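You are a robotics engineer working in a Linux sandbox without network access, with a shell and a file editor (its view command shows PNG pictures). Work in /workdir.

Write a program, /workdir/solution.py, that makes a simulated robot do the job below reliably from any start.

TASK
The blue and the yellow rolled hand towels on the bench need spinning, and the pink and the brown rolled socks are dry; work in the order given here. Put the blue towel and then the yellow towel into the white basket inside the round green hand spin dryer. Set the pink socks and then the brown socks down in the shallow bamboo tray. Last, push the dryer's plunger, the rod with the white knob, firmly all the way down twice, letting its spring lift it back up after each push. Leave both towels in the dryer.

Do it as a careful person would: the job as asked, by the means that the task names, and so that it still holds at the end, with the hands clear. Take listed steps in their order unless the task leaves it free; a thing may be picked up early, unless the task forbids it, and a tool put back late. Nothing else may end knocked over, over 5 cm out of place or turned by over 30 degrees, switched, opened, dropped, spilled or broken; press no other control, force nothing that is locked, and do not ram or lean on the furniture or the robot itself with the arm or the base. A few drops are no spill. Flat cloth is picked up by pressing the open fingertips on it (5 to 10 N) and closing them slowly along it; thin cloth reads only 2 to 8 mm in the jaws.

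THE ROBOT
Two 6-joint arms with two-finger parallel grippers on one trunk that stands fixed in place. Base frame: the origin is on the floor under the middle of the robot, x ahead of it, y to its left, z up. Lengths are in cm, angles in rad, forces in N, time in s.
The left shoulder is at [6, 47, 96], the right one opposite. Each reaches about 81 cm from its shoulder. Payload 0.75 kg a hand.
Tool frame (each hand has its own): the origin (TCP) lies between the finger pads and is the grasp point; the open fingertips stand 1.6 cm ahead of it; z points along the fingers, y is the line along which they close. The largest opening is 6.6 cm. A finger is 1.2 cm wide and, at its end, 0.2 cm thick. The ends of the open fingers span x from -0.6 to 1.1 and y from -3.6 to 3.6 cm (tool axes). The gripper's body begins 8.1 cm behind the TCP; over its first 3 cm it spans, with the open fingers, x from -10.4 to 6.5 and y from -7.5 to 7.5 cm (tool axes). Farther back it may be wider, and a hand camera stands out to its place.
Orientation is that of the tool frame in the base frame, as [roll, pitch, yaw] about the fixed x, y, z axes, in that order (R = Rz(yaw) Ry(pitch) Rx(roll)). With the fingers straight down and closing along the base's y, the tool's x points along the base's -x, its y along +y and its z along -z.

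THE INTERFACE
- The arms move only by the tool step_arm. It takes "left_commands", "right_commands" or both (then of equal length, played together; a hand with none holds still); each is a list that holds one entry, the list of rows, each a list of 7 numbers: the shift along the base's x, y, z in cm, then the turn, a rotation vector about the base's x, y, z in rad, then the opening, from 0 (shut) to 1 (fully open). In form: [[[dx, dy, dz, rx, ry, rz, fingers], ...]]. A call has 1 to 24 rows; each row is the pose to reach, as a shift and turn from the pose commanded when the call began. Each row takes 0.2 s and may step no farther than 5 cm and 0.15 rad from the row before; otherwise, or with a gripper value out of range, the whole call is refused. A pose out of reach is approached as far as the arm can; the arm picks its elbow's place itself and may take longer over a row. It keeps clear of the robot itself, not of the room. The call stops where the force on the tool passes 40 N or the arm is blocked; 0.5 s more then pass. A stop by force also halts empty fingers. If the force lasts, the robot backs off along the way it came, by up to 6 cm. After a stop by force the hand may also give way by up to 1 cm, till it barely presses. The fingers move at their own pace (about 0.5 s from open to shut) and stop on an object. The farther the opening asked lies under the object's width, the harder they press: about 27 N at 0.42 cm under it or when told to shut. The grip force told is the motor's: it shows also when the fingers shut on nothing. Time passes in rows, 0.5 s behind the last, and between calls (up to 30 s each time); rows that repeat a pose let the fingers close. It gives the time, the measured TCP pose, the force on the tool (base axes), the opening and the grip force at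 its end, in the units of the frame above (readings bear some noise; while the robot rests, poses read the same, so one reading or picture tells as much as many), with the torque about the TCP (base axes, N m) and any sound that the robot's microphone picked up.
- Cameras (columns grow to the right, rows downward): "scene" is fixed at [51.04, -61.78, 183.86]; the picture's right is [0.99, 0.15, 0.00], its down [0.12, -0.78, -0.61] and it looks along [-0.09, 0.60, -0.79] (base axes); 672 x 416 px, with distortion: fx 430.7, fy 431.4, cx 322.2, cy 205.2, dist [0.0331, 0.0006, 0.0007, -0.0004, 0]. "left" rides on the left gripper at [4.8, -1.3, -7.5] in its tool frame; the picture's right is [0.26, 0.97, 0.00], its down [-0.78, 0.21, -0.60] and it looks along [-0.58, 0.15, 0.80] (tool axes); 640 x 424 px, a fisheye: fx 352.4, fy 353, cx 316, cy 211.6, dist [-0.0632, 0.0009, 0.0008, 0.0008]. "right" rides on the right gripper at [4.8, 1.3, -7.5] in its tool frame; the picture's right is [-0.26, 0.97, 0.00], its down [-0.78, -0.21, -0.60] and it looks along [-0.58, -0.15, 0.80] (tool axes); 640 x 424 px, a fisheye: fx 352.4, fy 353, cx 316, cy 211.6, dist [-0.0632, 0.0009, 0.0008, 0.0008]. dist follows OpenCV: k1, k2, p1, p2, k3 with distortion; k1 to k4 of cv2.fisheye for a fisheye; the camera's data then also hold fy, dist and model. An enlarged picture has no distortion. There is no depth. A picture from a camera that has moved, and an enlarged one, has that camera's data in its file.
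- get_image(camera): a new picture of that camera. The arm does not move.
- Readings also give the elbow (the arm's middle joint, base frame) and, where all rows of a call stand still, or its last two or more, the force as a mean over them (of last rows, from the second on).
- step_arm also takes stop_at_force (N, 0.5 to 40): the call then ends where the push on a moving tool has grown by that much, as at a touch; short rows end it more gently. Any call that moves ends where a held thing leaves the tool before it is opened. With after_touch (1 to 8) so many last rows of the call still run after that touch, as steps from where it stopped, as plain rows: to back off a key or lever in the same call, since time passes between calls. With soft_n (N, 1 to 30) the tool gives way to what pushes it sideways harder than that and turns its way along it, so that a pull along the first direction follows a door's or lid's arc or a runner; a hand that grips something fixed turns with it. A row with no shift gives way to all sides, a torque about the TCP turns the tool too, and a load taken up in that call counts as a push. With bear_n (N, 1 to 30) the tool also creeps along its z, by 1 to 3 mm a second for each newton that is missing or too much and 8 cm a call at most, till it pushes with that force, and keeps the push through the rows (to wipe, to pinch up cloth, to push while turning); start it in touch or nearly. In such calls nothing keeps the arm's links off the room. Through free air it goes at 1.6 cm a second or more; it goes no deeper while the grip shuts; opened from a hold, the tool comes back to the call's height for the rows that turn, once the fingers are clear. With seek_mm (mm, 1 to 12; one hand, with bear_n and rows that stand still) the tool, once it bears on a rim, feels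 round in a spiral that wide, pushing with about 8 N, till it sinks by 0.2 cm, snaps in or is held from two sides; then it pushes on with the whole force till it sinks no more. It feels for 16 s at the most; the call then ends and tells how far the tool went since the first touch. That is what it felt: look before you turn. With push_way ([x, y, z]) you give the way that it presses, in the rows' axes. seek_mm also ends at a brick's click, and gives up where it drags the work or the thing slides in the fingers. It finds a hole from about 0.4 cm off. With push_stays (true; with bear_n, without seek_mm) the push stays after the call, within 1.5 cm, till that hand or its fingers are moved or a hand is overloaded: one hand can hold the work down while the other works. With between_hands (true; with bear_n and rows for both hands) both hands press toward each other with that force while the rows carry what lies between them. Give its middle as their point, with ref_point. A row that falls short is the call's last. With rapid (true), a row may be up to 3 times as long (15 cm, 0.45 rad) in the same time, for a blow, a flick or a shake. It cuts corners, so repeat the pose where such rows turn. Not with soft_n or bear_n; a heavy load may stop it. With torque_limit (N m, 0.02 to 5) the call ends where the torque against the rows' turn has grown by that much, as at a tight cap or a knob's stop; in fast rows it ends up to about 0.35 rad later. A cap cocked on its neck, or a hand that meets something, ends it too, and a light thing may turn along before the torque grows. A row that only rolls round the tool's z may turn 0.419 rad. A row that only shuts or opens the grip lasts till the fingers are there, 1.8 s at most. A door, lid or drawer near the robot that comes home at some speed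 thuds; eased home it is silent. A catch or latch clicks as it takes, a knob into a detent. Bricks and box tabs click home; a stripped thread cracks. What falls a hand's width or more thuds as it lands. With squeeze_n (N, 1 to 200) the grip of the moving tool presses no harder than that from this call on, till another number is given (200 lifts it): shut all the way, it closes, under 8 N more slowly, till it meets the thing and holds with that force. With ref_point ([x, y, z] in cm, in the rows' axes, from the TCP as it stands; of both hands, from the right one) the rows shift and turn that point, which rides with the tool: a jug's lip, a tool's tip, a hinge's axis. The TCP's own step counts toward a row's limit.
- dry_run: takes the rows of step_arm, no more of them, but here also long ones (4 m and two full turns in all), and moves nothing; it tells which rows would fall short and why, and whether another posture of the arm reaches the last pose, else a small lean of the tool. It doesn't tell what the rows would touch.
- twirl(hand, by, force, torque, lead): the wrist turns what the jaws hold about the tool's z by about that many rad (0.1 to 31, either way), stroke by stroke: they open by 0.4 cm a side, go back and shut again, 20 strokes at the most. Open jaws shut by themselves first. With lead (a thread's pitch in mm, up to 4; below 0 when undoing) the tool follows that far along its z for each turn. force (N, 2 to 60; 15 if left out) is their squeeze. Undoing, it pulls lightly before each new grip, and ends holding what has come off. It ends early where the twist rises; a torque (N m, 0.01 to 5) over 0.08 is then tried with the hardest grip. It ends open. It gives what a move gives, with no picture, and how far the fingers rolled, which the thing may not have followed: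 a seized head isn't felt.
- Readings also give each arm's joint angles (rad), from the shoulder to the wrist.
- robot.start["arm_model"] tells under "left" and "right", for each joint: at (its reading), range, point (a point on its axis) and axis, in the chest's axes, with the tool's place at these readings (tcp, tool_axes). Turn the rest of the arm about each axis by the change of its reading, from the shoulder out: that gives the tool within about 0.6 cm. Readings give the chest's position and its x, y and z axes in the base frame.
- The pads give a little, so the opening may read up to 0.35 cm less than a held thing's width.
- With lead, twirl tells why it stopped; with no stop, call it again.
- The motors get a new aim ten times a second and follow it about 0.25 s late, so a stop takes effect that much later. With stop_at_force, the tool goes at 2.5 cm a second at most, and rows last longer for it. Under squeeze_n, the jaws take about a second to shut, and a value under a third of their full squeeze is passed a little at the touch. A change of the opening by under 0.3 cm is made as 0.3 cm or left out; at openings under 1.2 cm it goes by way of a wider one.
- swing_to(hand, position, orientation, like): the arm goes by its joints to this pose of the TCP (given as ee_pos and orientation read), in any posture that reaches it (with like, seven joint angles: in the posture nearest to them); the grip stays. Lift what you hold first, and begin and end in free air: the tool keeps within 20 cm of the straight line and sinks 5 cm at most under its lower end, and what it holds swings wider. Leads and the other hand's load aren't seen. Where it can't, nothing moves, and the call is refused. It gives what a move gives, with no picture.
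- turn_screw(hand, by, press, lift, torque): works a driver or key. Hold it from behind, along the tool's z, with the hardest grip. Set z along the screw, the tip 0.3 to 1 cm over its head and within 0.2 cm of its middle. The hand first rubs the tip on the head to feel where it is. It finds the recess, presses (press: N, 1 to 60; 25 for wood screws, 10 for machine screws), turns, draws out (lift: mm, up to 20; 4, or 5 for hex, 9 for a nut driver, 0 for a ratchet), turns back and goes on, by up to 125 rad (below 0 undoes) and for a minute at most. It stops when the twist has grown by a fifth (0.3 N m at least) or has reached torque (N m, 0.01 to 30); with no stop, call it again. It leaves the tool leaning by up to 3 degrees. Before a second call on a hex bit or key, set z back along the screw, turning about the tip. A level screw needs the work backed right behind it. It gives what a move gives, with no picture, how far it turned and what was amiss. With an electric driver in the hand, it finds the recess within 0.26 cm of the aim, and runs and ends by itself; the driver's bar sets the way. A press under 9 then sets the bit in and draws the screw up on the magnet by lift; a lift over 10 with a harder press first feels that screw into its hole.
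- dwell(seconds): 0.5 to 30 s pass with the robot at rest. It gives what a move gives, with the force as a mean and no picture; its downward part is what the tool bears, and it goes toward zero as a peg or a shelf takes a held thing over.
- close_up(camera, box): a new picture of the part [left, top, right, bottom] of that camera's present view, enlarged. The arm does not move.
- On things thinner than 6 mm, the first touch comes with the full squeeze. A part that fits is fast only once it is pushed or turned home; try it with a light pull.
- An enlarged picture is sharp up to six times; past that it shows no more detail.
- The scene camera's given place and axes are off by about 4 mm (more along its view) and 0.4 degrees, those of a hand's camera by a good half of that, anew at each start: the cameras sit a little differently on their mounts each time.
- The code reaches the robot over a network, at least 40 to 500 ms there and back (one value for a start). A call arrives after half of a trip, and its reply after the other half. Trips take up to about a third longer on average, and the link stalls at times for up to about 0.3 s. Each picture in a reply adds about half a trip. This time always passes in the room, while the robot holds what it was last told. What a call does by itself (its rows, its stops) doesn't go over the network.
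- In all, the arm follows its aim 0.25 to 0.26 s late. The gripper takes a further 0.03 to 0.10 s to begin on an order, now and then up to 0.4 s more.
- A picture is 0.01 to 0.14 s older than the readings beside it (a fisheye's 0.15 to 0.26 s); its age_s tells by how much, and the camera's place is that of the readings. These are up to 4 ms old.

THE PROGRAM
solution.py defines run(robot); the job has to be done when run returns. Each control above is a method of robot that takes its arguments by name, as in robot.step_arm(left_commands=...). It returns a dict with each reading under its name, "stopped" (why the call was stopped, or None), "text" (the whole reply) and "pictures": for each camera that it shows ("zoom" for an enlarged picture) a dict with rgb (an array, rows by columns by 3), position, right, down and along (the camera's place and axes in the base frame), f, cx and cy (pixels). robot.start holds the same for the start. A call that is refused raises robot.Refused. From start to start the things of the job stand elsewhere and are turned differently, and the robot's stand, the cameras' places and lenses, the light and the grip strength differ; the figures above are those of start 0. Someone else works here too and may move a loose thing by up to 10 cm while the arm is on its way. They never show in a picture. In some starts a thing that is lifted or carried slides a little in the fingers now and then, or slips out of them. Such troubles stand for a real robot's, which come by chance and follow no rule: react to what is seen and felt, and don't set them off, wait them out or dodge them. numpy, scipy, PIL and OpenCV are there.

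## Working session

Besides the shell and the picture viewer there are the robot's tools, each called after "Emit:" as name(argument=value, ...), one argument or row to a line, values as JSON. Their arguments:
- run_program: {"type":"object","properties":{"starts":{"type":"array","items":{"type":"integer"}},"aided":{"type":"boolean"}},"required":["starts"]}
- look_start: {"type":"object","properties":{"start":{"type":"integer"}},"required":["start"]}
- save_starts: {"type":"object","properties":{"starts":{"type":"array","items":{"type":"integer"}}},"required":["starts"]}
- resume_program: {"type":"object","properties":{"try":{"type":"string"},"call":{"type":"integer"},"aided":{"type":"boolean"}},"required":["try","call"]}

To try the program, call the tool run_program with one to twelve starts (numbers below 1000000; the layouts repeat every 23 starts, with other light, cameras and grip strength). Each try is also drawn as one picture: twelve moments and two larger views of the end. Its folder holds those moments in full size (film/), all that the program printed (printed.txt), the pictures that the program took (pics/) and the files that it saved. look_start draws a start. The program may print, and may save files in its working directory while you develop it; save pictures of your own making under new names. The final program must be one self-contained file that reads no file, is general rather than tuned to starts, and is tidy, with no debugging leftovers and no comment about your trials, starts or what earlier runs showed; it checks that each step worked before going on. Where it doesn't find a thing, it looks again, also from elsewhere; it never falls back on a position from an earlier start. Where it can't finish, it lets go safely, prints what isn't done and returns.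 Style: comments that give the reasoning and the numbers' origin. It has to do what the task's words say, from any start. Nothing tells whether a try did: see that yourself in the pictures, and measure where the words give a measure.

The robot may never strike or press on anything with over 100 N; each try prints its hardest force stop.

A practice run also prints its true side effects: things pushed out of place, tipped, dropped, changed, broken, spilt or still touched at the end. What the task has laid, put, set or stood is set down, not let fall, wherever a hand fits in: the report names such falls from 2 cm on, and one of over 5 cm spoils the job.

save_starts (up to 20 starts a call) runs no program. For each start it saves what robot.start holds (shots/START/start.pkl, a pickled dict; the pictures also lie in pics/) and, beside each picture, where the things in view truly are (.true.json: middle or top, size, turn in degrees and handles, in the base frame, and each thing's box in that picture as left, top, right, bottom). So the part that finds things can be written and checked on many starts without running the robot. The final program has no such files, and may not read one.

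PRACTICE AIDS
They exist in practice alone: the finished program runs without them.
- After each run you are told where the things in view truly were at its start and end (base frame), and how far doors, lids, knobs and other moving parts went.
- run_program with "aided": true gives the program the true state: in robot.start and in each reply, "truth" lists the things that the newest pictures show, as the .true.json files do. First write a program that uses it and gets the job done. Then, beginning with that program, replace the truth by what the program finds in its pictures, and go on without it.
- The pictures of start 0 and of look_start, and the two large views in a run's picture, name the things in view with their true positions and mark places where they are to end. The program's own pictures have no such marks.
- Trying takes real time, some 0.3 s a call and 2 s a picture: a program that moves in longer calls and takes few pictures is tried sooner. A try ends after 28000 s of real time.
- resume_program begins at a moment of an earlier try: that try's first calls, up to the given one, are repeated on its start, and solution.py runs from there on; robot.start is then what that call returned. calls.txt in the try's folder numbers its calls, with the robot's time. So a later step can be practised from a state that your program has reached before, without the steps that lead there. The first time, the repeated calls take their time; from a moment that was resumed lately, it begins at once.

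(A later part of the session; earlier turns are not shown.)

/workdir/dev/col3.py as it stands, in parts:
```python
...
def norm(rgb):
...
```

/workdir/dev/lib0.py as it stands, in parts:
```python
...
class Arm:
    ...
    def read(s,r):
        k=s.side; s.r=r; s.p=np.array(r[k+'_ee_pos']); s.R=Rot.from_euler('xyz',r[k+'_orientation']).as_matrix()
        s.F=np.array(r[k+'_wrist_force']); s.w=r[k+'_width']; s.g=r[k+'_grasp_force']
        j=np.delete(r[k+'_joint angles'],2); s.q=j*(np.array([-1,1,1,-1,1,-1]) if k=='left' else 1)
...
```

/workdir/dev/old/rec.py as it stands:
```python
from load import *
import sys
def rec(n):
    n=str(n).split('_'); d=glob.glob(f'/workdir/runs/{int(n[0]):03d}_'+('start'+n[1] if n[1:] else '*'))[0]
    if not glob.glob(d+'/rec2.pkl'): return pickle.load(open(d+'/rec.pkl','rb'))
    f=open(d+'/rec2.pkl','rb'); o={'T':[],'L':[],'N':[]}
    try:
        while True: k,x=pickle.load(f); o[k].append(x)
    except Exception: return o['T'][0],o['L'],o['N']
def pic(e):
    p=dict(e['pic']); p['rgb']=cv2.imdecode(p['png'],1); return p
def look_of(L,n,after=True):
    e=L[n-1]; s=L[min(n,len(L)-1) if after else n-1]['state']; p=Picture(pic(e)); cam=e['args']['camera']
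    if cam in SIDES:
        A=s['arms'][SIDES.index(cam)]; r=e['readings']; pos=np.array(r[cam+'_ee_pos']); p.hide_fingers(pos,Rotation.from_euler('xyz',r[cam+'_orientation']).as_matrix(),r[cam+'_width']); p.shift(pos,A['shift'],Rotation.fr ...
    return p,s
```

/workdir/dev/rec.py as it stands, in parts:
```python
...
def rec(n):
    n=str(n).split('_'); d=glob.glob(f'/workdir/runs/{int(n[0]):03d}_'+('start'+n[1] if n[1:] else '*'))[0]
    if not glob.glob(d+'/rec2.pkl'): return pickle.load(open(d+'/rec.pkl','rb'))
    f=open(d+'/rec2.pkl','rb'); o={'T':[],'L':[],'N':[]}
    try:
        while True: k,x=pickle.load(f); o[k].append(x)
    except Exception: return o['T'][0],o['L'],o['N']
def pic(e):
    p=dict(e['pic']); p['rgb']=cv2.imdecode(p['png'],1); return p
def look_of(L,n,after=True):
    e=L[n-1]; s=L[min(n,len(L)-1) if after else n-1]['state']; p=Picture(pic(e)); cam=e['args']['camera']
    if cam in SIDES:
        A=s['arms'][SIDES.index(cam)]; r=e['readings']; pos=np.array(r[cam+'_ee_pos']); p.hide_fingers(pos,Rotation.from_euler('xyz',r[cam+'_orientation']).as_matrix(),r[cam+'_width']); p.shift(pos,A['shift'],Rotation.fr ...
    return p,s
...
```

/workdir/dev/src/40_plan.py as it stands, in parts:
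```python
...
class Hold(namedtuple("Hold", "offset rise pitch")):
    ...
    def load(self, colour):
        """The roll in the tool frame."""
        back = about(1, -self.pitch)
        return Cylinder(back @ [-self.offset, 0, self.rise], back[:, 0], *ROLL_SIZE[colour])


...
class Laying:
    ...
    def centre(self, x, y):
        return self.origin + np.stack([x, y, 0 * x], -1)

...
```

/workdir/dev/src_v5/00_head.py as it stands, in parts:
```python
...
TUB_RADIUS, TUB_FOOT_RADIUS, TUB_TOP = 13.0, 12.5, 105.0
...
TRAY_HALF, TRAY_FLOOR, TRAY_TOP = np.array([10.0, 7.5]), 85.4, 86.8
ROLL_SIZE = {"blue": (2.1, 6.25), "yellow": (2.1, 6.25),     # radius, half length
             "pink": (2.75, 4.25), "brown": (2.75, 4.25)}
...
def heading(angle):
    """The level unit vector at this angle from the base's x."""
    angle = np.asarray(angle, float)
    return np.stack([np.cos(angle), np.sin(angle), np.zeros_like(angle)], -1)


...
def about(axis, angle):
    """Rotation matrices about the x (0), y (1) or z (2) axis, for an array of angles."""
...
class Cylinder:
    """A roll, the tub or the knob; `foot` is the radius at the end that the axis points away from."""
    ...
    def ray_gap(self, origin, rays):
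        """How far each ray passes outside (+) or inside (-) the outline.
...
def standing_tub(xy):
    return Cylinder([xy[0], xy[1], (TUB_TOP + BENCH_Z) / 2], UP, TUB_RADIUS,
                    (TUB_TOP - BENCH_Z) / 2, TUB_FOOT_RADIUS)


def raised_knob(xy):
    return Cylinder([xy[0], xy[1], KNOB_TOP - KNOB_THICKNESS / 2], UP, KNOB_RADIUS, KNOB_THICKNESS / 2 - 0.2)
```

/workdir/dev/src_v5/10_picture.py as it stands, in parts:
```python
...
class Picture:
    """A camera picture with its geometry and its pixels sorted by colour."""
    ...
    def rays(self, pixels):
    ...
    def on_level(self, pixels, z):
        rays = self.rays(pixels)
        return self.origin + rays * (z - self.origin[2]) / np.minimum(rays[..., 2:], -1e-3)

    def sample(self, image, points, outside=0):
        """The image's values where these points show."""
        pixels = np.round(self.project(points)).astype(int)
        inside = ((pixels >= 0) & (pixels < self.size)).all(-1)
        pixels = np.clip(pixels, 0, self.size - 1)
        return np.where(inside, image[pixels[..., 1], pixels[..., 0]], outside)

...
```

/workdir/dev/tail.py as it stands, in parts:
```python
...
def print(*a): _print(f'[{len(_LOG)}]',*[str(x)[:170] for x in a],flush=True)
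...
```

View /workdir/dev/a.png

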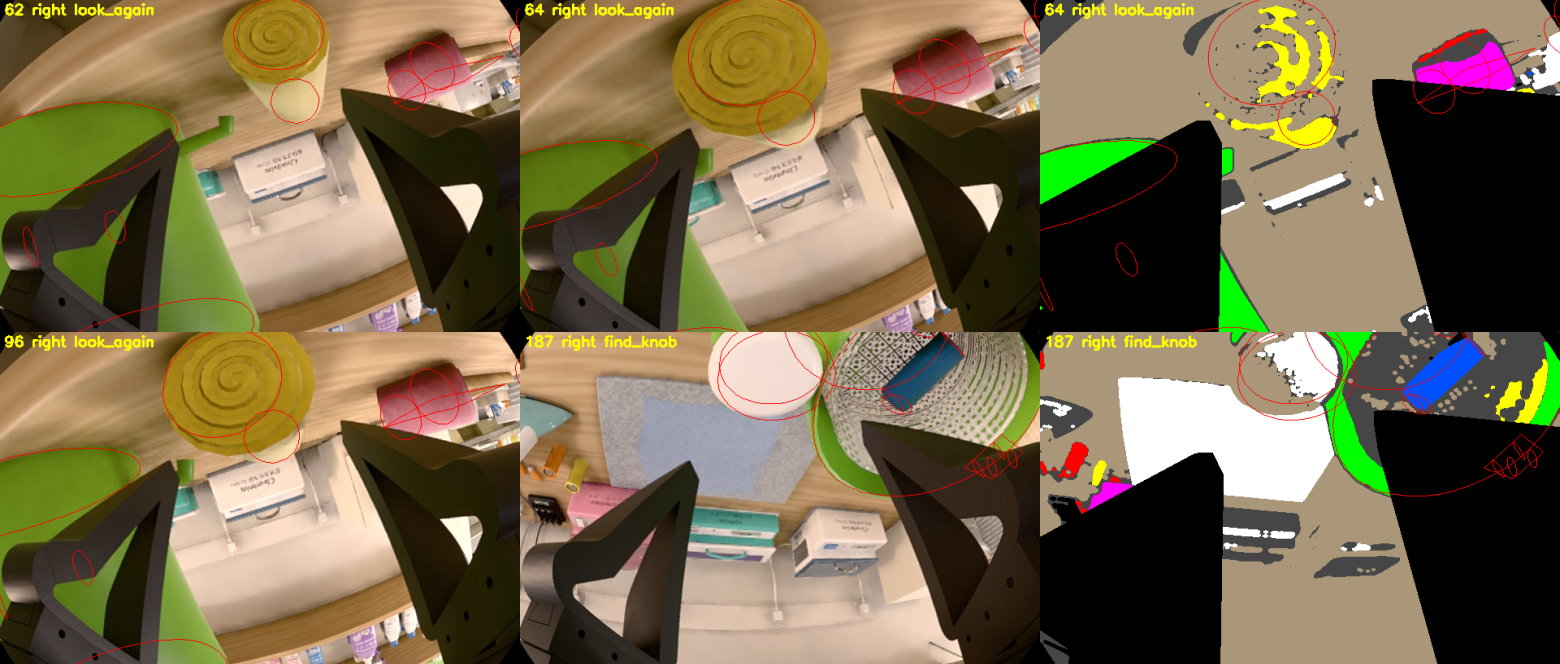

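```bash
cd /workdir/dev; cat > t41.py <<'EOF'
# t41.py RUN... : wood tone per picture, current vs geometric
from rec import *
def cur(rgb):
    image = cv2.GaussianBlur(rgb.astype(np.float32) / 255, (0, 0), 1.0)
    hue, sat, value = cv2.split(cv2.cvtColor(image, cv2.COLOR_RGB2HSV))
    wood = (hue > 24) & (hue < 44) & (sat > 0.25) & (sat < 0.55) & (value > 0.35) & (value < 0.97)
    return np.median(image[wood],0) if wood.mean()>.02 else np.full(3,np.nan)
def hs(t):
    h=cv2.cvtColor(np.float32(t)[None,None],cv2.COLOR_RGB2HSV)[0,0]; return f"{h[0]:4.1f} {h[1]:.2f} {h[2]:.2f}"
for run in sys.argv[1:]:
    T0,L,N=rec(run); rows=[]
    for e in L:
        if 'pic' not in e: continue
        p=Picture(pic(e)); cam=e['args']['camera']; s=L[min(e['n'],len(L)-1)]['state']
        if s['tub'] is None: continue
        g=np.stack(np.meshgrid(np.arange(-8,16,.5)+s['tub'][0],np.arange(s['tub'][1]+18,40,.5),85.),-1).reshape(-1,3)
        im=cv2.GaussianBlur(p.rgb.astype(np.float32)/255,(0,0),1.0)
        c=np.stack([p.sample(im[...,k],g,np.nan) for k in range(3)],-1); c=c[~np.isnan(c[:,0])]
        if len(c): 
            h=cv2.cvtColor(np.float32(c)[None],cv2.COLOR_RGB2HSV)[0]; c=c[(h[:,0]>18)&(h[:,0]<46)&(h[:,1]>.2)&(h[:,2]>.3)]
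        rows.append((cam,e['n'],hs(cur(p.rgb)),hs(np.median(c,0)) if len(c)>150 else '-',len(c),e['stack'][-3]))
    for r in sorted(rows): print(run,*r,sep=' | ')
EOF
python t41.py 17_86
```

```text
17_86 | left | 8 | 32.8 0.40 0.75 | 31.6 0.43 0.73 | 2258 | inspect
17_86 | left | 10 | 31.5 0.44 0.74 | 31.2 0.44 0.68 | 1432 | look_again
17_86 | left | 12 | 31.6 0.43 0.74 | 30.0 0.37 0.74 | 1188 | look_again
17_86 | left | 18 | 33.0 0.46 0.66 | 33.2 0.46 0.65 | 859 | put_down
17_86 | left | 46 | 31.9 0.42 0.80 | 29.8 0.37 0.90 | 390 | look_again
17_86 | left | 48 | 32.8 0.43 0.78 | 28.8 0.36 0.92 | 200 | look_again
17_86 | left | 54 | 31.0 0.39 0.80 | 44.6 0.71 0.70 | 1918 | put_down
17_86 | left | 117 | 31.4 0.43 0.82 | 32.4 0.47 0.66 | 1614 | look_again
17_86 | left | 124 | 31.2 0.43 0.75 | 31.8 0.42 0.72 | 1842 | look_again
17_86 | left | 126 | 31.4 0.44 0.69 | 31.8 0.42 0.67 | 1721 | look_again
17_86 | left | 132 | 31.3 0.42 0.79 | - | 54 | put_down
17_86 | left | 138 | 31.2 0.42 0.80 | 31.2 0.45 0.75 | 1137 | inspect
17_86 | left | 143 | 33.8 0.38 0.76 | 31.3 0.46 0.70 | 741 | look_again
17_86 | left | 145 | 32.6 0.40 0.78 | 31.3 0.46 0.68 | 599 | look_again
17_86 | left | 151 | 31.4 0.41 0.72 | 31.8 0.48 0.62 | 722 | put_down
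17_86 | left | 157 | 31.1 0.43 0.75 | 32.3 0.43 0.65 | 2357 | inspect
17_86 | right | 4 | 30.8 0.44 0.70 | - | 0 | inspect
17_86 | right | 26 | 29.0 0.43 0.68 | 30.7 0.49 0.65 | 1732 | look_again
17_86 | right | 28 | 29.6 0.43 0.65 | 30.7 0.48 0.64 | 1699 | look_again
17_86 | right | 34 | 30.9 0.33 0.65 | 30.6 0.25 0.72 | 565 | put_down
17_86 | right | 41 | 29.7 0.42 0.74 | - | 109 | inspect
17_86 | right | 62 | 30.0 0.44 0.73 | 31.4 0.51 0.66 | 2741 | look_again
17_86 | right | 64 | 29.2 0.41 0.72 | 35.5 0.61 0.58 | 2681 | look_again
17_86 | right | 70 | 29.9 0.43 0.70 | 32.1 0.53 0.60 | 2191 | look_again
17_86 | right | 72 | 28.9 0.40 0.69 | 35.5 0.62 0.56 | 2877 | look_again
17_86 | right | 78 | 29.9 0.43 0.75 | 32.2 0.53 0.66 | 2270 | look_again
17_86 | right | 80 | 28.8 0.41 0.74 | 35.2 0.61 0.61 | 2961 | look_again
17_86 | right | 86 | 29.9 0.43 0.73 | 32.4 0.53 0.63 | 2458 | look_again
17_86 | right | 88 | 28.9 0.40 0.72 | 34.5 0.60 0.59 | 2879 | look_again
17_86 | right | 94 | 29.8 0.44 0.74 | 32.1 0.52 0.65 | 2483 | look_again
17_86 | right | 96 | 29.1 0.43 0.76 | 34.6 0.59 0.64 | 2799 | look_again
17_86 | right | 104 | 32.2 0.31 0.64 | 31.8 0.30 0.74 | 1439 | put_down
17_86 | right | 111 | 29.7 0.43 0.72 | - | 134 | inspect
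17_86 | right | 162 | 28.7 0.41 0.76 | 35.2 0.25 0.73 | 1257 | find_knob
17_86 | right | 174 | 27.4 0.37 0.77 | 36.6 0.27 0.77 | 1523 | find_knob
17_86 | right | 187 | 26.7 0.36 0.73 | 36.9 0.25 0.71 | 1458 | find_knob
17_86 | right | 193 | 28.9 0.34 0.76 | 28.0 0.38 0.79 | 2602 | inspect
17_86 | right | 195 | 29.9 0.45 0.73 | 29.1 0.44 0.69 | 868 | inspect
17_86 | right | 197 | 30.4 0.42 0.71 | 36.2 0.29 0.66 | 1622 | find_knob
17_86 | scene | 1 | 36.5 0.38 0.75 | 36.4 0.37 0.73 | 2743 | survey
17_86 | scene | 2 | 36.7 0.37 0.81 | 36.7 0.37 0.73 | 2780 | survey
17_86 | scene | 5 | 36.7 0.38 0.79 | 36.3 0.37 0.73 | 2779 | locate
17_86 | scene | 17 | 36.5 0.38 0.80 | 37.0 0.38 0.73 | 3000 | put_down
17_86 | scene | 23 | 36.3 0.38 0.80 | 37.5 0.39 0.68 | 2840 | locate
17_86 | scene | 33 | 36.6 0.38 0.80 | 37.4 0.37 0.74 | 3153 | put_down
17_86 | scene | 42 | 36.7 0.38 0.80 | 36.8 0.36 0.76 | 3153 | locate
17_86 | scene | 43 | 36.8 0.38 0.80 | 36.9 0.36 0.76 | 3152 | locate
17_86 | scene | 53 | 36.7 0.37 0.81 | 36.9 0.39 0.73 | 3219 | put_down
17_86 | scene | 59 | 36.6 0.38 0.80 | 37.1 0.41 0.70 | 2999 | locate
17_86 | scene | 68 | 36.6 0.37 0.81 | 36.9 0.39 0.72 | 2999 | locate
17_86 | scene | 76 | 36.7 0.37 0.81 | 36.6 0.38 0.72 | 2998 | locate
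17_86 | scene | 84 | 36.6 0.37 0.81 | 36.8 0.38 0.73 | 2999 | locate
17_86 | scene | 92 | 36.6 0.37 0.81 | 36.6 0.38 0.73 | 2999 | locate
17_86 | scene | 103 | 36.7 0.37 0.80 | 37.1 0.36 0.76 | 3217 | put_down
17_86 | scene | 112 | 36.8 0.37 0.81 | 36.9 0.35 0.77 | 3218 | locate
17_86 | scene | 113 | 36.8 0.37 0.83 | 36.7 0.36 0.78 | 2877 | deliver
17_86 | scene | 114 | 36.8 0.37 0.81 | 37.0 0.35 0.77 | 3218 | locate
17_86 | scene | 121 | 36.7 0.37 0.84 | 36.7 0.36 0.77 | 2416 | deliver
17_86 | scene | 122 | 36.6 0.37 0.82 | 36.3 0.35 0.76 | 2532 | locate
17_86 | scene | 131 | 36.6 0.37 0.81 | 38.7 0.34 0.70 | 2345 | put_down
17_86 | scene | 139 | 36.3 0.37 0.79 | 37.1 0.38 0.68 | 2504 | locate
17_86 | scene | 140 | 36.5 0.38 0.82 | 37.6 0.38 0.68 | 2060 | deliver
17_86 | scene | 141 | 36.3 0.37 0.79 | 37.2 0.38 0.68 | 2498 | locate
17_86 | scene | 150 | 36.4 0.37 0.81 | 37.1 0.35 0.67 | 2296 | put_down
17_86 | scene | 158 | 36.6 0.37 0.82 | 36.8 0.36 0.79 | 2464 | locate
17_86 | scene | 159 | 36.7 0.37 0.82 | 37.0 0.36 0.79 | 2457 | pump
17_86 | scene | 191 | 37.0 0.37 0.82 | 37.4 0.35 0.82 | 3339 | pump
17_86 | scene | 198 | 36.9 0.37 0.81 | 37.3 0.35 0.82 | 3340 | _run_code
```

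```bash
cd /workdir/dev; ls; head -c 1500 t17.py; echo; head -c 1500 t18.py; cat v.py; cat t36.py
```

```text
a.png
build.sh
col.py
col2.py
col3.pkl
col3.py
col4.py
exp_pump.py
lib0.py
load.py
m.py
m0.png
m1.png
m2.png
m3.png
mont.py
o1.txt
o2.txt
o3.txt
o_new.pkl
o_newA.pkl
o_newB.pkl
o_old.pkl
o_oldA.pkl
o_oldB.pkl
o_pl0.pkl
o_pl1.pkl
o_tray.pkl
old
old_find_roll.py
ov1.py
p2.py
p3.py
p4.py
r.py
rec.py
show.py
src
src_v1_airhandover
src_v2
src_v3
src_v4
src_v5
t
t1.py
t10.py
t11.py
t12.py
t13.py
t14.py
t15.py
t16.py
t17.py
t18.py
t19.py
t2.py
t20.py
t21.py
t22.py
t23.py
t24.py
t25.py
t26.py
t27.py
t28.py
t29.py
t3.py
t30.py
t31.py
t32.py
t33.py
t34.py
t35.py
t36.py
t37.py
t38.py
t39.py
t4.py
t40.py
t41.py
t5.py
t6.py
t7.py
t8.py
t9.py
tail.py
tds.pkl
tds.py
tr.py
v.py
# regression of find_roll on recorded pictures: share and error against the true place (offset by the scene camera's error)
from rec import *
out=[]
for run in sys.argv[2:]:
    T0,L,N=rec(run); last=None
    for e in L:
        if 'pic' not in e or e['n']<4 or e['control']=='step_arm' or e['state']['tub'] is None: continue
        p,s=look_of(L,e['n']); s0=e['state']; tub=standing_tub(s['tub'])
        tr=[t for t in (e['truth'] or []) if t['name'].startswith('rolled')]
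        for c in ROLL_SIZE:
            if any(a['colour']==c for a in s0['arms']): continue
            ex=Cylinder(*s0['rolls'][c],*ROLL_SIZE[c]) if c in s0['rolls'] else None
            r=find_roll(p,c,tub,ex)
            cand=[np.array(t['centre']) for t in tr if ('towel' in t['name'])==(c in TOWELS)]
            err=min([np.linalg.norm((r.roll.centre-x)[:2]) for x in cand],default=-1) if r else None
            out.append((run,e['n'],c,e['args']['camera'],r and r.share,err))
pickle.dump(out,open(sys.argv[1],'wb'))

import pickle,numpy as np
L=lambda n:pickle.load(open(f'o_{n}A.pkl','rb'))+pickle.load(open(f'o_{n}B.pkl','rb'))
a,b=L('old'),L('new')
print(len(a),sum(x[4] is not None for x in a),sum(x[4] is not None for x in b))
f=lambda x:'-' if x[4] is None else f'{x[4]:.2f}/{x[5]:.1f}'
for x,y in zip(a,b):
    if (x[4] is None)!=(y[4] is None) or (x[4] and (abs(x[5]-y[5])>.7 or y[5]>3 and y[4]>.45)): print(*x[:4],f(x),f(y))
# v.py RUN cols width calls...  : pictures with the state after the look drawn in (green) and the truth (red dot)
from rec import *
T0,L,N=rec(sys.argv[1]); ims=[]
def draw(im,p,c,col):
    a=unit(np.cross(c.axis,[.1,.2,.9])); b=np.cross(c.axis,a); t=np.linspace(0,2*np.pi,40)[:,None]
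    for s,r in ((1,c.radius),(-1,c.foot)):
        cv2.polylines(im,[p.project(c.centre+s*c.half*c.axis+r*(np.cos(t)*a+np.sin(t)*b)).round().astype(np.int32)],True,col,1)
for n in sys.argv[4:]:
    m=n.endswith('m'); n=int(n.rstrip('m'))
    e=L[n-1]; s=L[min(n,len(L)-1)]['state']; p=Picture(pic(e)); cam=e['args']['camera']
    if cam in SIDES:
        A=s['arms'][SIDES.index(cam)]; r=e['readings']; pos=np.array(r[cam+'_ee_pos']); p.hide_fingers(pos,Rotation.from_euler('xyz',r[cam+'_orientation']).as_matrix(),r[cam+'_width']); p.shift(pos,A['shift'],Rotation.from_matrix(A['twist']).as_rotvec())
    im=maskimg(p) if m else (255*(p.rgb[...,::-1]/255.)**.8).astype(np.uint8).copy()
    held=[a['colour'] for a in s['arms']]
    for c,(x,ax) in s['rolls'].items():
        if c not in held: draw(im,p,Cylinder(x,ax,*ROLL_SIZE[c]),(0,0,255))
    for a in s['arms']:
        if a['colour']: l=Hold(*a['hold']).load(a['colour']); draw(im,p,l.moved(a['pose'][0]+a['pose'][1]@l.centre,a['pose'][1]@l.axis),(255,0,255))
    if s['tub'] is not None: draw(im,p,standing_tub(s['tub']),(0,0,255)); draw(im,p,raised_knob(s['tub'][:2]+16.5*heading(s['plunger'])[:2]),(0,0,255))
    if s['tray'] is not None:
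        k=np.array([[1,1],[1,-1],[-1,-1],[-1,1],[1,1]])*TRAY_HALF@about(2,s['tray'][2])[:2,:2].T+s['tray'][:2]; k=np.concatenate([np.linspace(a,b,10) for a,b in zip(k,k[1:])])
        cv2.polylines(im,[p.project(np.c_[k,np.full(len(k),TRAY_TOP)]).round().astype(np.int32)],False,(0,0,255),1)
    cv2.putText(im,f"{n} {cam} {e['stack'][-3]}",(5,18),0,.6,(0,255,255),2); ims.append(im)
cv2.imwrite('a.png',mont(ims,int(sys.argv[2]),int(sys.argv[3])))
from rec import *
import os
ds=[d for d in sorted(glob.glob('/workdir/runs/0*')) if int(d.split('/')[-1][:3])>=int(sys.argv[1]) and os.path.exists(d+'/rec2.pkl')]
for d in ds:
    name=d.split('/')[-1]; run=f"{int(name[:3])}_{name.split('start')[1]}"; T0,L,N=rec(run); o=run
    for e in L:
        if 'find_knob' in e['stack'] and 'pic' in e:
            p,s=look_of(L,e['n']); kt=np.append(s['tub'][:2],KNOB_TOP)+PLUNGER_OFFSET*heading(s['plunger'])
            line=np.arange(-4,4.1,0.25); places=kt+np.stack(np.meshgrid(line,line,[0.0,-2.5,-5.0]),-1).reshape(-1,3); sc=knob_agreement(p,places); top=peak(places,sc)
            o+=f"  [{e['n']}] {sc.max():.2f} ({' '.join(f'{sc[places[:,2]==z].max():.2f}' for z in (105,102.5))}) d{apart(top,kt):.1f}"
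    print(o[:170])
```

```bash
cd /workdir/dev; cat > col5.py <<'EOF'
# labelled pixels from hand pictures
from rec import *
import os
ds=[d for d in sorted(glob.glob('/workdir/runs/0*')) if int(d.split('/')[-1][:3])>=13 and os.path.exists(d+'/rec2.pkl')]
ds=ds[int(sys.argv[1])::2]; out=[]
rng=np.random.default_rng(0)
for d in ds:
    name=d.split('/')[-1]; run=f"{int(name[:3])}_{name.split('start')[1]}"; T0,L,N=rec(run)
    for e in L[:-1]:
        if 'pic' not in e or e['control']=='step_arm' or e['state']['tub'] is None or e['state']['tray'] is None or not e['truth']: continue
        cam=e['args']['camera']; p,s=look_of(L,e['n']); tub=standing_tub(s['tub'])
        if any(a['colour'] for a in s['arms']): continue
        im=cv2.GaussianBlur(p.rgb.astype(np.float32)/255,(0,0),1.0)
        hue,sat,value=cv2.split(cv2.cvtColor(im,cv2.COLOR_RGB2HSV))
        w=(hue>24)&(hue<44)&(sat>.25)&(sat<.55)&(value>.35)&(value<.97); tone=np.median(im[w],0) if w.mean()>.02 else None
        px=(rng.uniform(0,1,(12000,2))*p.size).astype(int); px=px[~p.masks['black'][px[:,1],px[:,0]]]; rays=p.rays(px)
        rolls={c:Cylinder(*v,*ROLL_SIZE[c]) for c,v in s['rolls'].items()}
        if len(rolls)<4: continue
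        tr=[np.array(t['centre']) for t in e['truth'] if t['name'].startswith('rolled')]
        gaps={c:np.where(rays@(r.centre-p.origin)>0,r.ray_gap(p.origin,rays),99) for c,r in rolls.items()}; gt=np.where(rays@(tub.centre-p.origin)>0,tub.ray_gap(p.origin,rays),99)
        lab={}
        for c,r in rolls.items():
            if not tr or min(np.linalg.norm(r.centre-t) for t in tr)>2.8: continue
            dist=np.linalg.norm(r.centre-p.origin)
            if cam!='scene' and dist>40: continue
            ok=gaps[c]<-0.9
            if r.centre[2]<90: ok&=gt>1
            else:
                at=p.on_level(px,TUB_TOP); ok&=np.linalg.norm((at-tub.centre)[:,:2],axis=1)<9.5
            for c2 in rolls:
                if c2!=c: ok&=gaps[c2]>.7
            lab[c]=ok
        at=p.on_level(px,85.); intray=(np.abs((at[:,:2]-s['tray'][:2])@about(2,s['tray'][2])[:2,:2])<TRAY_HALF+2).all(1)
        ok=(at[:,0]>tub.centre[0]-6)&(at[:,0]<tub.centre[0]+16)&(at[:,1]>tub.centre[1]+22)&(at[:,1]<40)&(gt>2)&~intray&(rays[:,2]<-.15)
        for g in gaps.values(): ok&=g>1.3
        if all(min(np.linalg.norm(r.centre-t) for r in rolls.values())<2.8 for t in tr): lab['wood']=ok
        if 'find_knob' in e['stack']:
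            k=raised_knob(s['tub'][:2]+16.5*heading(s['plunger'])[:2]); lab['knob']=k.ray_gap(p.origin,rays)<-1.3
        for c,ok in lab.items():
            q=px[ok][:250]
            if len(q)>10: out.append(dict(run=run,n=e['n'],cam=cam,label=c,rgb=im[q[:,1],q[:,0]],tone=tone,stack=e['stack'][-3]))
pickle.dump(out,open(f'col5_{sys.argv[1]}.pkl','wb')); print(len(out))
EOF
(timeout 560 python col5.py 0 & timeout 560 python col5.py 1; wait)
```

```text
2447
2573
```

```bash
cd /workdir/dev; cat > col6.py <<'EOF'
import pickle,numpy as np,cv2
D=pickle.load(open('col5_0.pkl','rb'))+pickle.load(open('col5_1.pkl','rb'))
def norm(d):
    t=d['tone']; im=d['rgb']; level=.6
    if t is not None: level=t[0]; im=im*(np.float32([1,.829,.62])*level/t)
    h,s,v=cv2.cvtColor(im[None].astype(np.float32),cv2.COLOR_RGB2HSV)[0].T
    return (h+60)%360-60,s,v/level
COL=dict(wood=(160,160,160),yellow=(0,220,220),brown=(0,0,255),pink=(255,0,255),knob=(255,120,0))
if __name__=='__main__':
  ims=[]
  for cams in (('left','right'),('scene',)):
    row=[]
    for ax in (1,2):
        W=700;H=450; acc={}
        for c in COL:
            X=np.concatenate([np.stack(norm(d),1) for d in D if d['label']==c and d['cam'] in cams] or [np.zeros((1,3))])
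            h,_,_=np.histogram2d(X[:,ax],X[:,0],bins=(H//3,W//3),range=((0,1 if ax==1 else 1.6),(-10,70))); acc[c]=np.log1p(h)/np.log1p(max(h.max(),1))
        im=sum(a[...,None]*np.array(COL[c]) for c,a in acc.items()).clip(0,255).astype(np.uint8); im=cv2.resize(im[::-1],(W,H),interpolation=0).copy()
        for x in range(-10,70,10): cv2.line(im,((x+10)*W//80,0),((x+10)*W//80,H),(60,60,60)); cv2.putText(im,str(x),((x+10)*W//80+2,H-5),0,.45,(255,255,255))
        top=1 if ax==1 else 1.6
        for y in np.arange(0,top,.2): cv2.line(im,(0,int(H-y/top*H)),(W,int(H-y/top*H)),(60,60,60)); cv2.putText(im,f'{y:.1f}',(2,int(H-y/top*H)-3),0,.45,(255,255,255))
        cv2.putText(im,f"{cams[0]} {'sat' if ax==1 else 'val'}",(40,15),0,.5,(255,255,255)); row.append(im)
    ims.append(np.hstack(row))
  cv2.imwrite('a.png',np.vstack(ims))
EOF
python col6.py
```

```text
(no output)
```

View /workdir/dev/a.png

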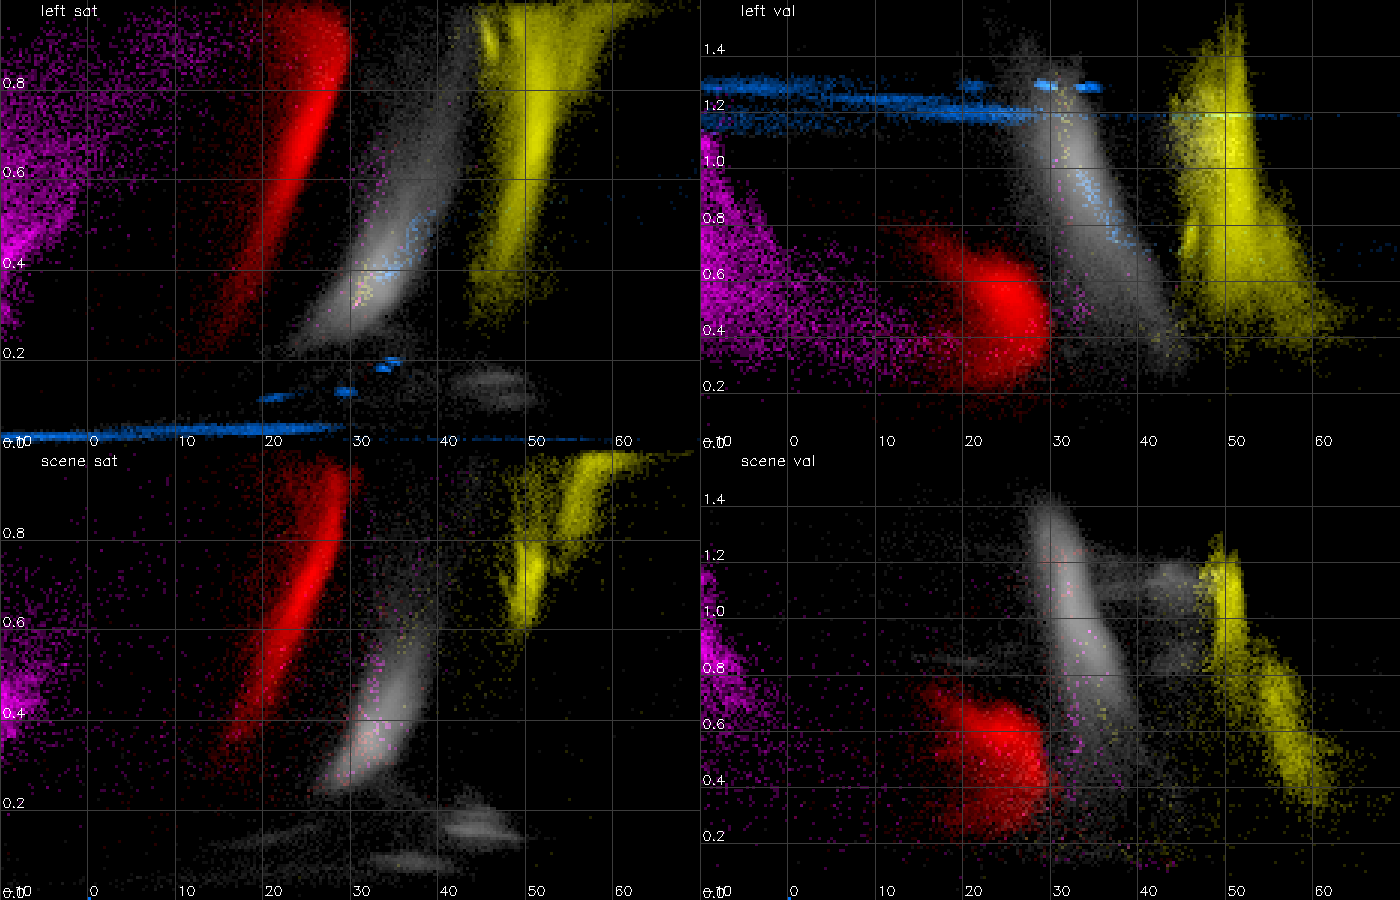

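```bash
cd /workdir/dev; cat > col7.py <<'EOF'
import pickle,numpy as np,cv2,collections,sys
import col6
from col6 import D,norm
T=collections.defaultdict(dict)
for d in D:
    if d['tone'] is not None: T[d['run'],d['cam']][d['n']]=d['tone']
def running(d):
    t=[v for n,v in T[d['run'],d['cam']].items() if n<=d['n']]
    if not t: return None
    t=np.array(t); return np.median(t/t[:,:1],0)*np.median(t[:,0])
def masks(h,s,v,new):
    warm=h-15*(s-.4); chroma=s*v; col=chroma>.08
    yi=(h>41.5+12*np.maximum(.9-v,0))&(h<65) if new else ((warm>41.5)|(h>46+25*np.maximum(.6-v,0)))&(h<65)
    return dict(pink=col&(h>-45)&(h<5)&(s>.2)&(v>.3),yellow=yi&(s>.26)&(v>.3+np.maximum(.6-s,0)*1.8),blue=col&(h>182)&(h<235)&(s>.33),
      brown=col&(warm>8)&(warm<26)&(s>.25)&(chroma>.11)&(v<1),wood=(warm>27)&(warm<41)&~yi&(s>.2)&(v>.4),knob=(s<.2)&(v>.7))
if __name__=='__main__':
  for mode in ('own','run'):
    for new in (0,1):
        R=collections.defaultdict(list)
        for d in D:
            e=dict(d,tone=running(d)) if mode=='run' else d
            m=masks(*norm(e),new); R[d['label'],'self'].append(m[d['label']].mean())
            for c in ('yellow','brown','wood'):
                if c!=d['label'] and (d['label']=='wood' or c=='wood'): R[d['label'],c].append(m[c].mean())
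        print(mode,new,' '.join(f"{k[0]}>{k[1]} "+(f"{np.mean(v):.3f}/{np.sum(np.array(v)<.7)}" if k[1]=='self' else f"{np.mean(v):.4f}/{np.sum(np.array(v)>.05)}") for k,v in sorted(R.items())))
  for d in D: d['tone']=running(d)
  exec(open('col6.py').read().split("if __name__=='__main__':")[1].replace('\n  ','\n'),vars(col6))
EOF
python col7.py
```

```text
own 0 blue>self 0.977/13 blue>wood 0.0000/0 brown>self 0.986/14 brown>wood 0.0037/20 knob>self 0.949/7 knob>wood 0.0061/7 pink>self 0.979/23 pink>wood 0.0034/23 wood>brown 0.0013/4 wood>self 0.942/81 wood>yellow 0.0002/1 yellow>self 0.974/17 yellow>wood 0.0118/37
own 1 blue>self 0.977/13 blue>wood 0.0000/0 brown>self 0.986/14 brown>wood 0.0037/20 knob>self 0.949/7 knob>wood 0.0061/7 pink>self 0.979/23 pink>wood 0.0034/23 wood>brown 0.0013/4 wood>self 0.942/81 wood>yellow 0.0002/1 yellow>self 0.982/12 yellow>wood 0.0043/12
run 0 blue>self 0.978/11 blue>wood 0.0000/0 brown>self 0.986/14 brown>wood 0.0036/20 knob>self 0.951/7 knob>wood 0.0043/6 pink>self 0.978/24 pink>wood 0.0034/23 wood>brown 0.0014/4 wood>self 0.941/82 wood>yellow 0.0002/1 yellow>self 0.975/17 yellow>wood 0.0110/40
run 1 blue>self 0.978/11 blue>wood 0.0000/0 brown>self 0.986/14 brown>wood 0.0036/20 knob>self 0.951/7 knob>wood 0.0043/6 pink>self 0.978/24 pink>wood 0.0034/23 wood>brown 0.0014/4 wood>self 0.941/82 wood>yellow 0.0002/1 yellow>self 0.982/12 yellow>wood 0.0041/12
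```

View /workdir/dev/a.png

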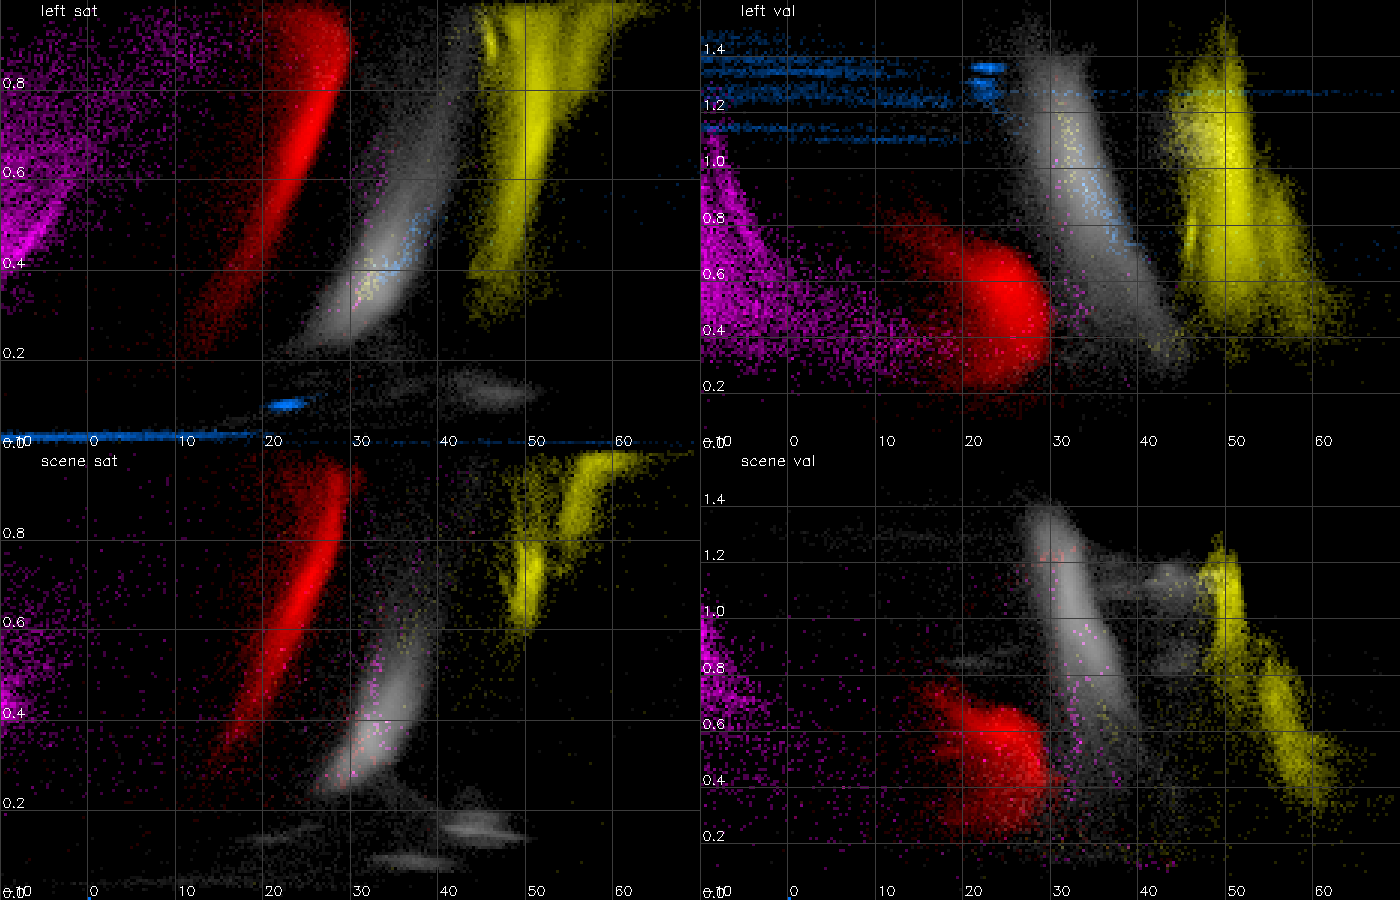

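```bash
cd /workdir/dev; cat > col8.py <<'EOF'
from col7 import *
for d in D:
    e=dict(d,tone=running(d)); h,s,v=norm(e); m=masks(h,s,v,1)
    if d['label']!='wood' and m[d['label']].mean()<.7: print(d['run'],d['n'],d['cam'],d['label'],d['stack'],len(h),f"{m[d['label']].mean():.2f} wood {m['wood'].mean():.2f} hsv {np.median(h):.0f} {np.median(s):.2f} {np.median(v):.2f}")
EOF
python col8.py | sort -k4,4 -k3,3
```

```text
13_0 163 right blue find_knob 53 0.00 wood 0.00 hsv 62 0.97 0.49
13_0 173 right blue find_knob 50 0.00 wood 0.00 hsv 198 0.08 0.79
14_25 125 right blue find_knob 65 0.68 wood 0.00 hsv 208 0.70 0.70
17_73 124 right blue find_knob 12 0.00 wood 0.00 hsv 28 0.04 0.70
17_79 145 right blue find_knob 48 0.00 wood 0.00 hsv 57 0.77 0.92
17_81 129 right blue find_knob 22 0.00 wood 0.00 hsv 55 0.75 0.65
17_83 106 right blue find_knob 100 0.16 wood 0.00 hsv 83 0.05 0.71
17_85 204 right blue find_knob 21 0.00 wood 0.00 hsv 57 0.88 0.75
17_85 151 scene blue locate 17 0.65 wood 0.00 hsv 187 0.90 0.26
17_85 170 scene blue locate 19 0.68 wood 0.00 hsv 187 0.92 0.27
17_85 39 scene blue locate 16 0.69 wood 0.00 hsv 185 0.91 0.27
14_35 67 left brown look_again 51 0.55 wood 0.02 hsv 14 0.51 0.42
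14_22 19 right brown look_again 29 0.69 wood 0.00 hsv 15 0.33 0.67
17_86 64 right brown look_again 11 0.00 wood 0.45 hsv 31 0.16 0.86
13_13 80 scene brown _run_code 103 0.64 wood 0.24 hsv 20 0.42 0.67
13_17 20 scene brown locate 14 0.64 wood 0.00 hsv 29 0.84 0.39
14_21 43 scene brown locate 19 0.68 wood 0.26 hsv 26 0.37 0.72
14_21 63 scene brown locate 28 0.64 wood 0.36 hsv 26 0.64 0.53
14_21 64 scene brown _run_code 65 0.68 wood 0.20 hsv 26 0.66 0.54
14_26 100 scene brown _run_code 93 0.54 wood 0.00 hsv 28 0.51 0.47
14_26 98 scene brown locate 56 0.64 wood 0.00 hsv 28 0.56 0.47
14_26 99 scene brown locate 56 0.57 wood 0.00 hsv 28 0.54 0.47
16_71 72 scene brown locate 15 0.60 wood 0.00 hsv 25 0.82 0.28
17_88 81 scene brown locate 39 0.62 wood 0.00 hsv 25 0.45 0.55
17_88 82 scene brown deliver 105 0.70 wood 0.00 hsv 25 0.55 0.56
16_76 113 right knob find_knob 223 0.00 wood 0.07 hsv 86 0.75 0.83
16_76 119 right knob find_knob 220 0.00 wood 0.05 hsv 86 0.76 0.90
16_76 125 right knob find_knob 213 0.00 wood 0.08 hsv 86 0.73 0.87
16_76 131 right knob find_knob 209 0.00 wood 0.10 hsv 86 0.73 0.84
16_76 137 right knob find_knob 199 0.00 wood 0.09 hsv 86 0.72 0.94
16_76 143 right knob find_knob 224 0.00 wood 0.13 hsv 86 0.73 0.87
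16_76 149 right knob find_knob 224 0.00 wood 0.10 hsv 86 0.73 0.83
15_61 56 left pink inspect 24 0.29 wood 0.58 hsv 31 0.38 0.86
13_0 9 right pink look_again 31 0.58 wood 0.00 hsv -4 0.84 0.42
13_10 48 right pink look_again 57 0.11 wood 0.00 hsv 9 0.90 0.40
13_17 25 right pink look_again 15 0.13 wood 0.00 hsv 226 0.30 1.20
13_17 27 right pink look_again 97 0.41 wood 0.20 hsv 24 0.54 0.66
13_17 37 right pink look_again 54 0.48 wood 0.17 hsv 6 0.46 0.81
13_17 39 right pink look_again 108 0.52 wood 0.08 hsv 3 0.47 0.82
13_17 41 right pink look_again 70 0.54 wood 0.16 hsv -5 0.44 0.82
14_24 46 right pink look_again 19 0.21 wood 0.26 hsv 19 0.50 0.65
15_64 7 right pink look_again 145 0.55 wood 0.00 hsv -6 0.57 0.59
15_64 9 right pink look_again 169 0.53 wood 0.00 hsv -2 0.61 0.56
16_72 25 right pink look_again 68 0.59 wood 0.00 hsv 4 0.68 0.56
17_86 26 right pink look_again 71 0.56 wood 0.04 hsv -7 0.42 0.89
17_86 28 right pink look_again 120 0.51 wood 0.00 hsv -1 0.43 0.81
17_87 47 right pink look_again 11 0.55 wood 0.00 hsv 5 0.76 0.47
17_87 7 right pink look_again 162 0.56 wood 0.00 hsv -5 0.63 0.56
17_87 9 right pink look_again 191 0.52 wood 0.00 hsv 3 0.64 0.59
13_10 43 scene pink locate 23 0.70 wood 0.00 hsv -19 0.39 1.16
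15_65 49 scene pink locate 21 0.57 wood 0.00 hsv -3 0.56 0.53
15_66 74 scene pink locate 29 0.66 wood 0.00 hsv -11 0.58 0.63
15_66 81 scene pink locate 17 0.65 wood 0.00 hsv -11 0.61 0.61
15_66 87 scene pink locate 26 0.62 wood 0.00 hsv -11 0.60 0.54
16_75 84 scene pink deliver 12 0.58 wood 0.00 hsv -23 0.35 1.11
16_89 40 scene pink locate 16 0.50 wood 0.00 hsv -11 0.57 0.39
17_80 10 left yellow look_again 105 0.68 wood 0.27 hsv 49 0.90 0.63
13_13 132 right yellow find_knob 40 0.00 wood 0.00 hsv 265 0.05 0.66
13_17 167 right yellow find_knob 20 0.55 wood 0.00 hsv 58 0.40 0.76
16_72 25 right yellow look_again 63 0.62 wood 0.38 hsv 47 0.61 1.02
16_72 27 right yellow look_again 126 0.70 wood 0.30 hsv 50 0.68 1.04
17_82 27 right yellow look_again 53 0.58 wood 0.09 hsv 49 0.97 0.47
15_65 49 scene yellow locate 13 0.69 wood 0.00 hsv 52 0.86 0.71
16_78 44 scene yellow deliver 17 0.59 wood 0.00 hsv 55 0.82 0.50
17_82 41 scene yellow locate 29 0.48 wood 0.52 hsv 43 0.62 0.72
17_82 42 scene yellow locate 29 0.45 wood 0.55 hsv 44 0.63 0.71
17_87 140 scene yellow _run_code 18 0.00 wood 0.00 hsv 194 0.95 0.26
17_87 44 scene yellow locate 16 0.62 wood 0.00 hsv 53 0.81 0.85
```

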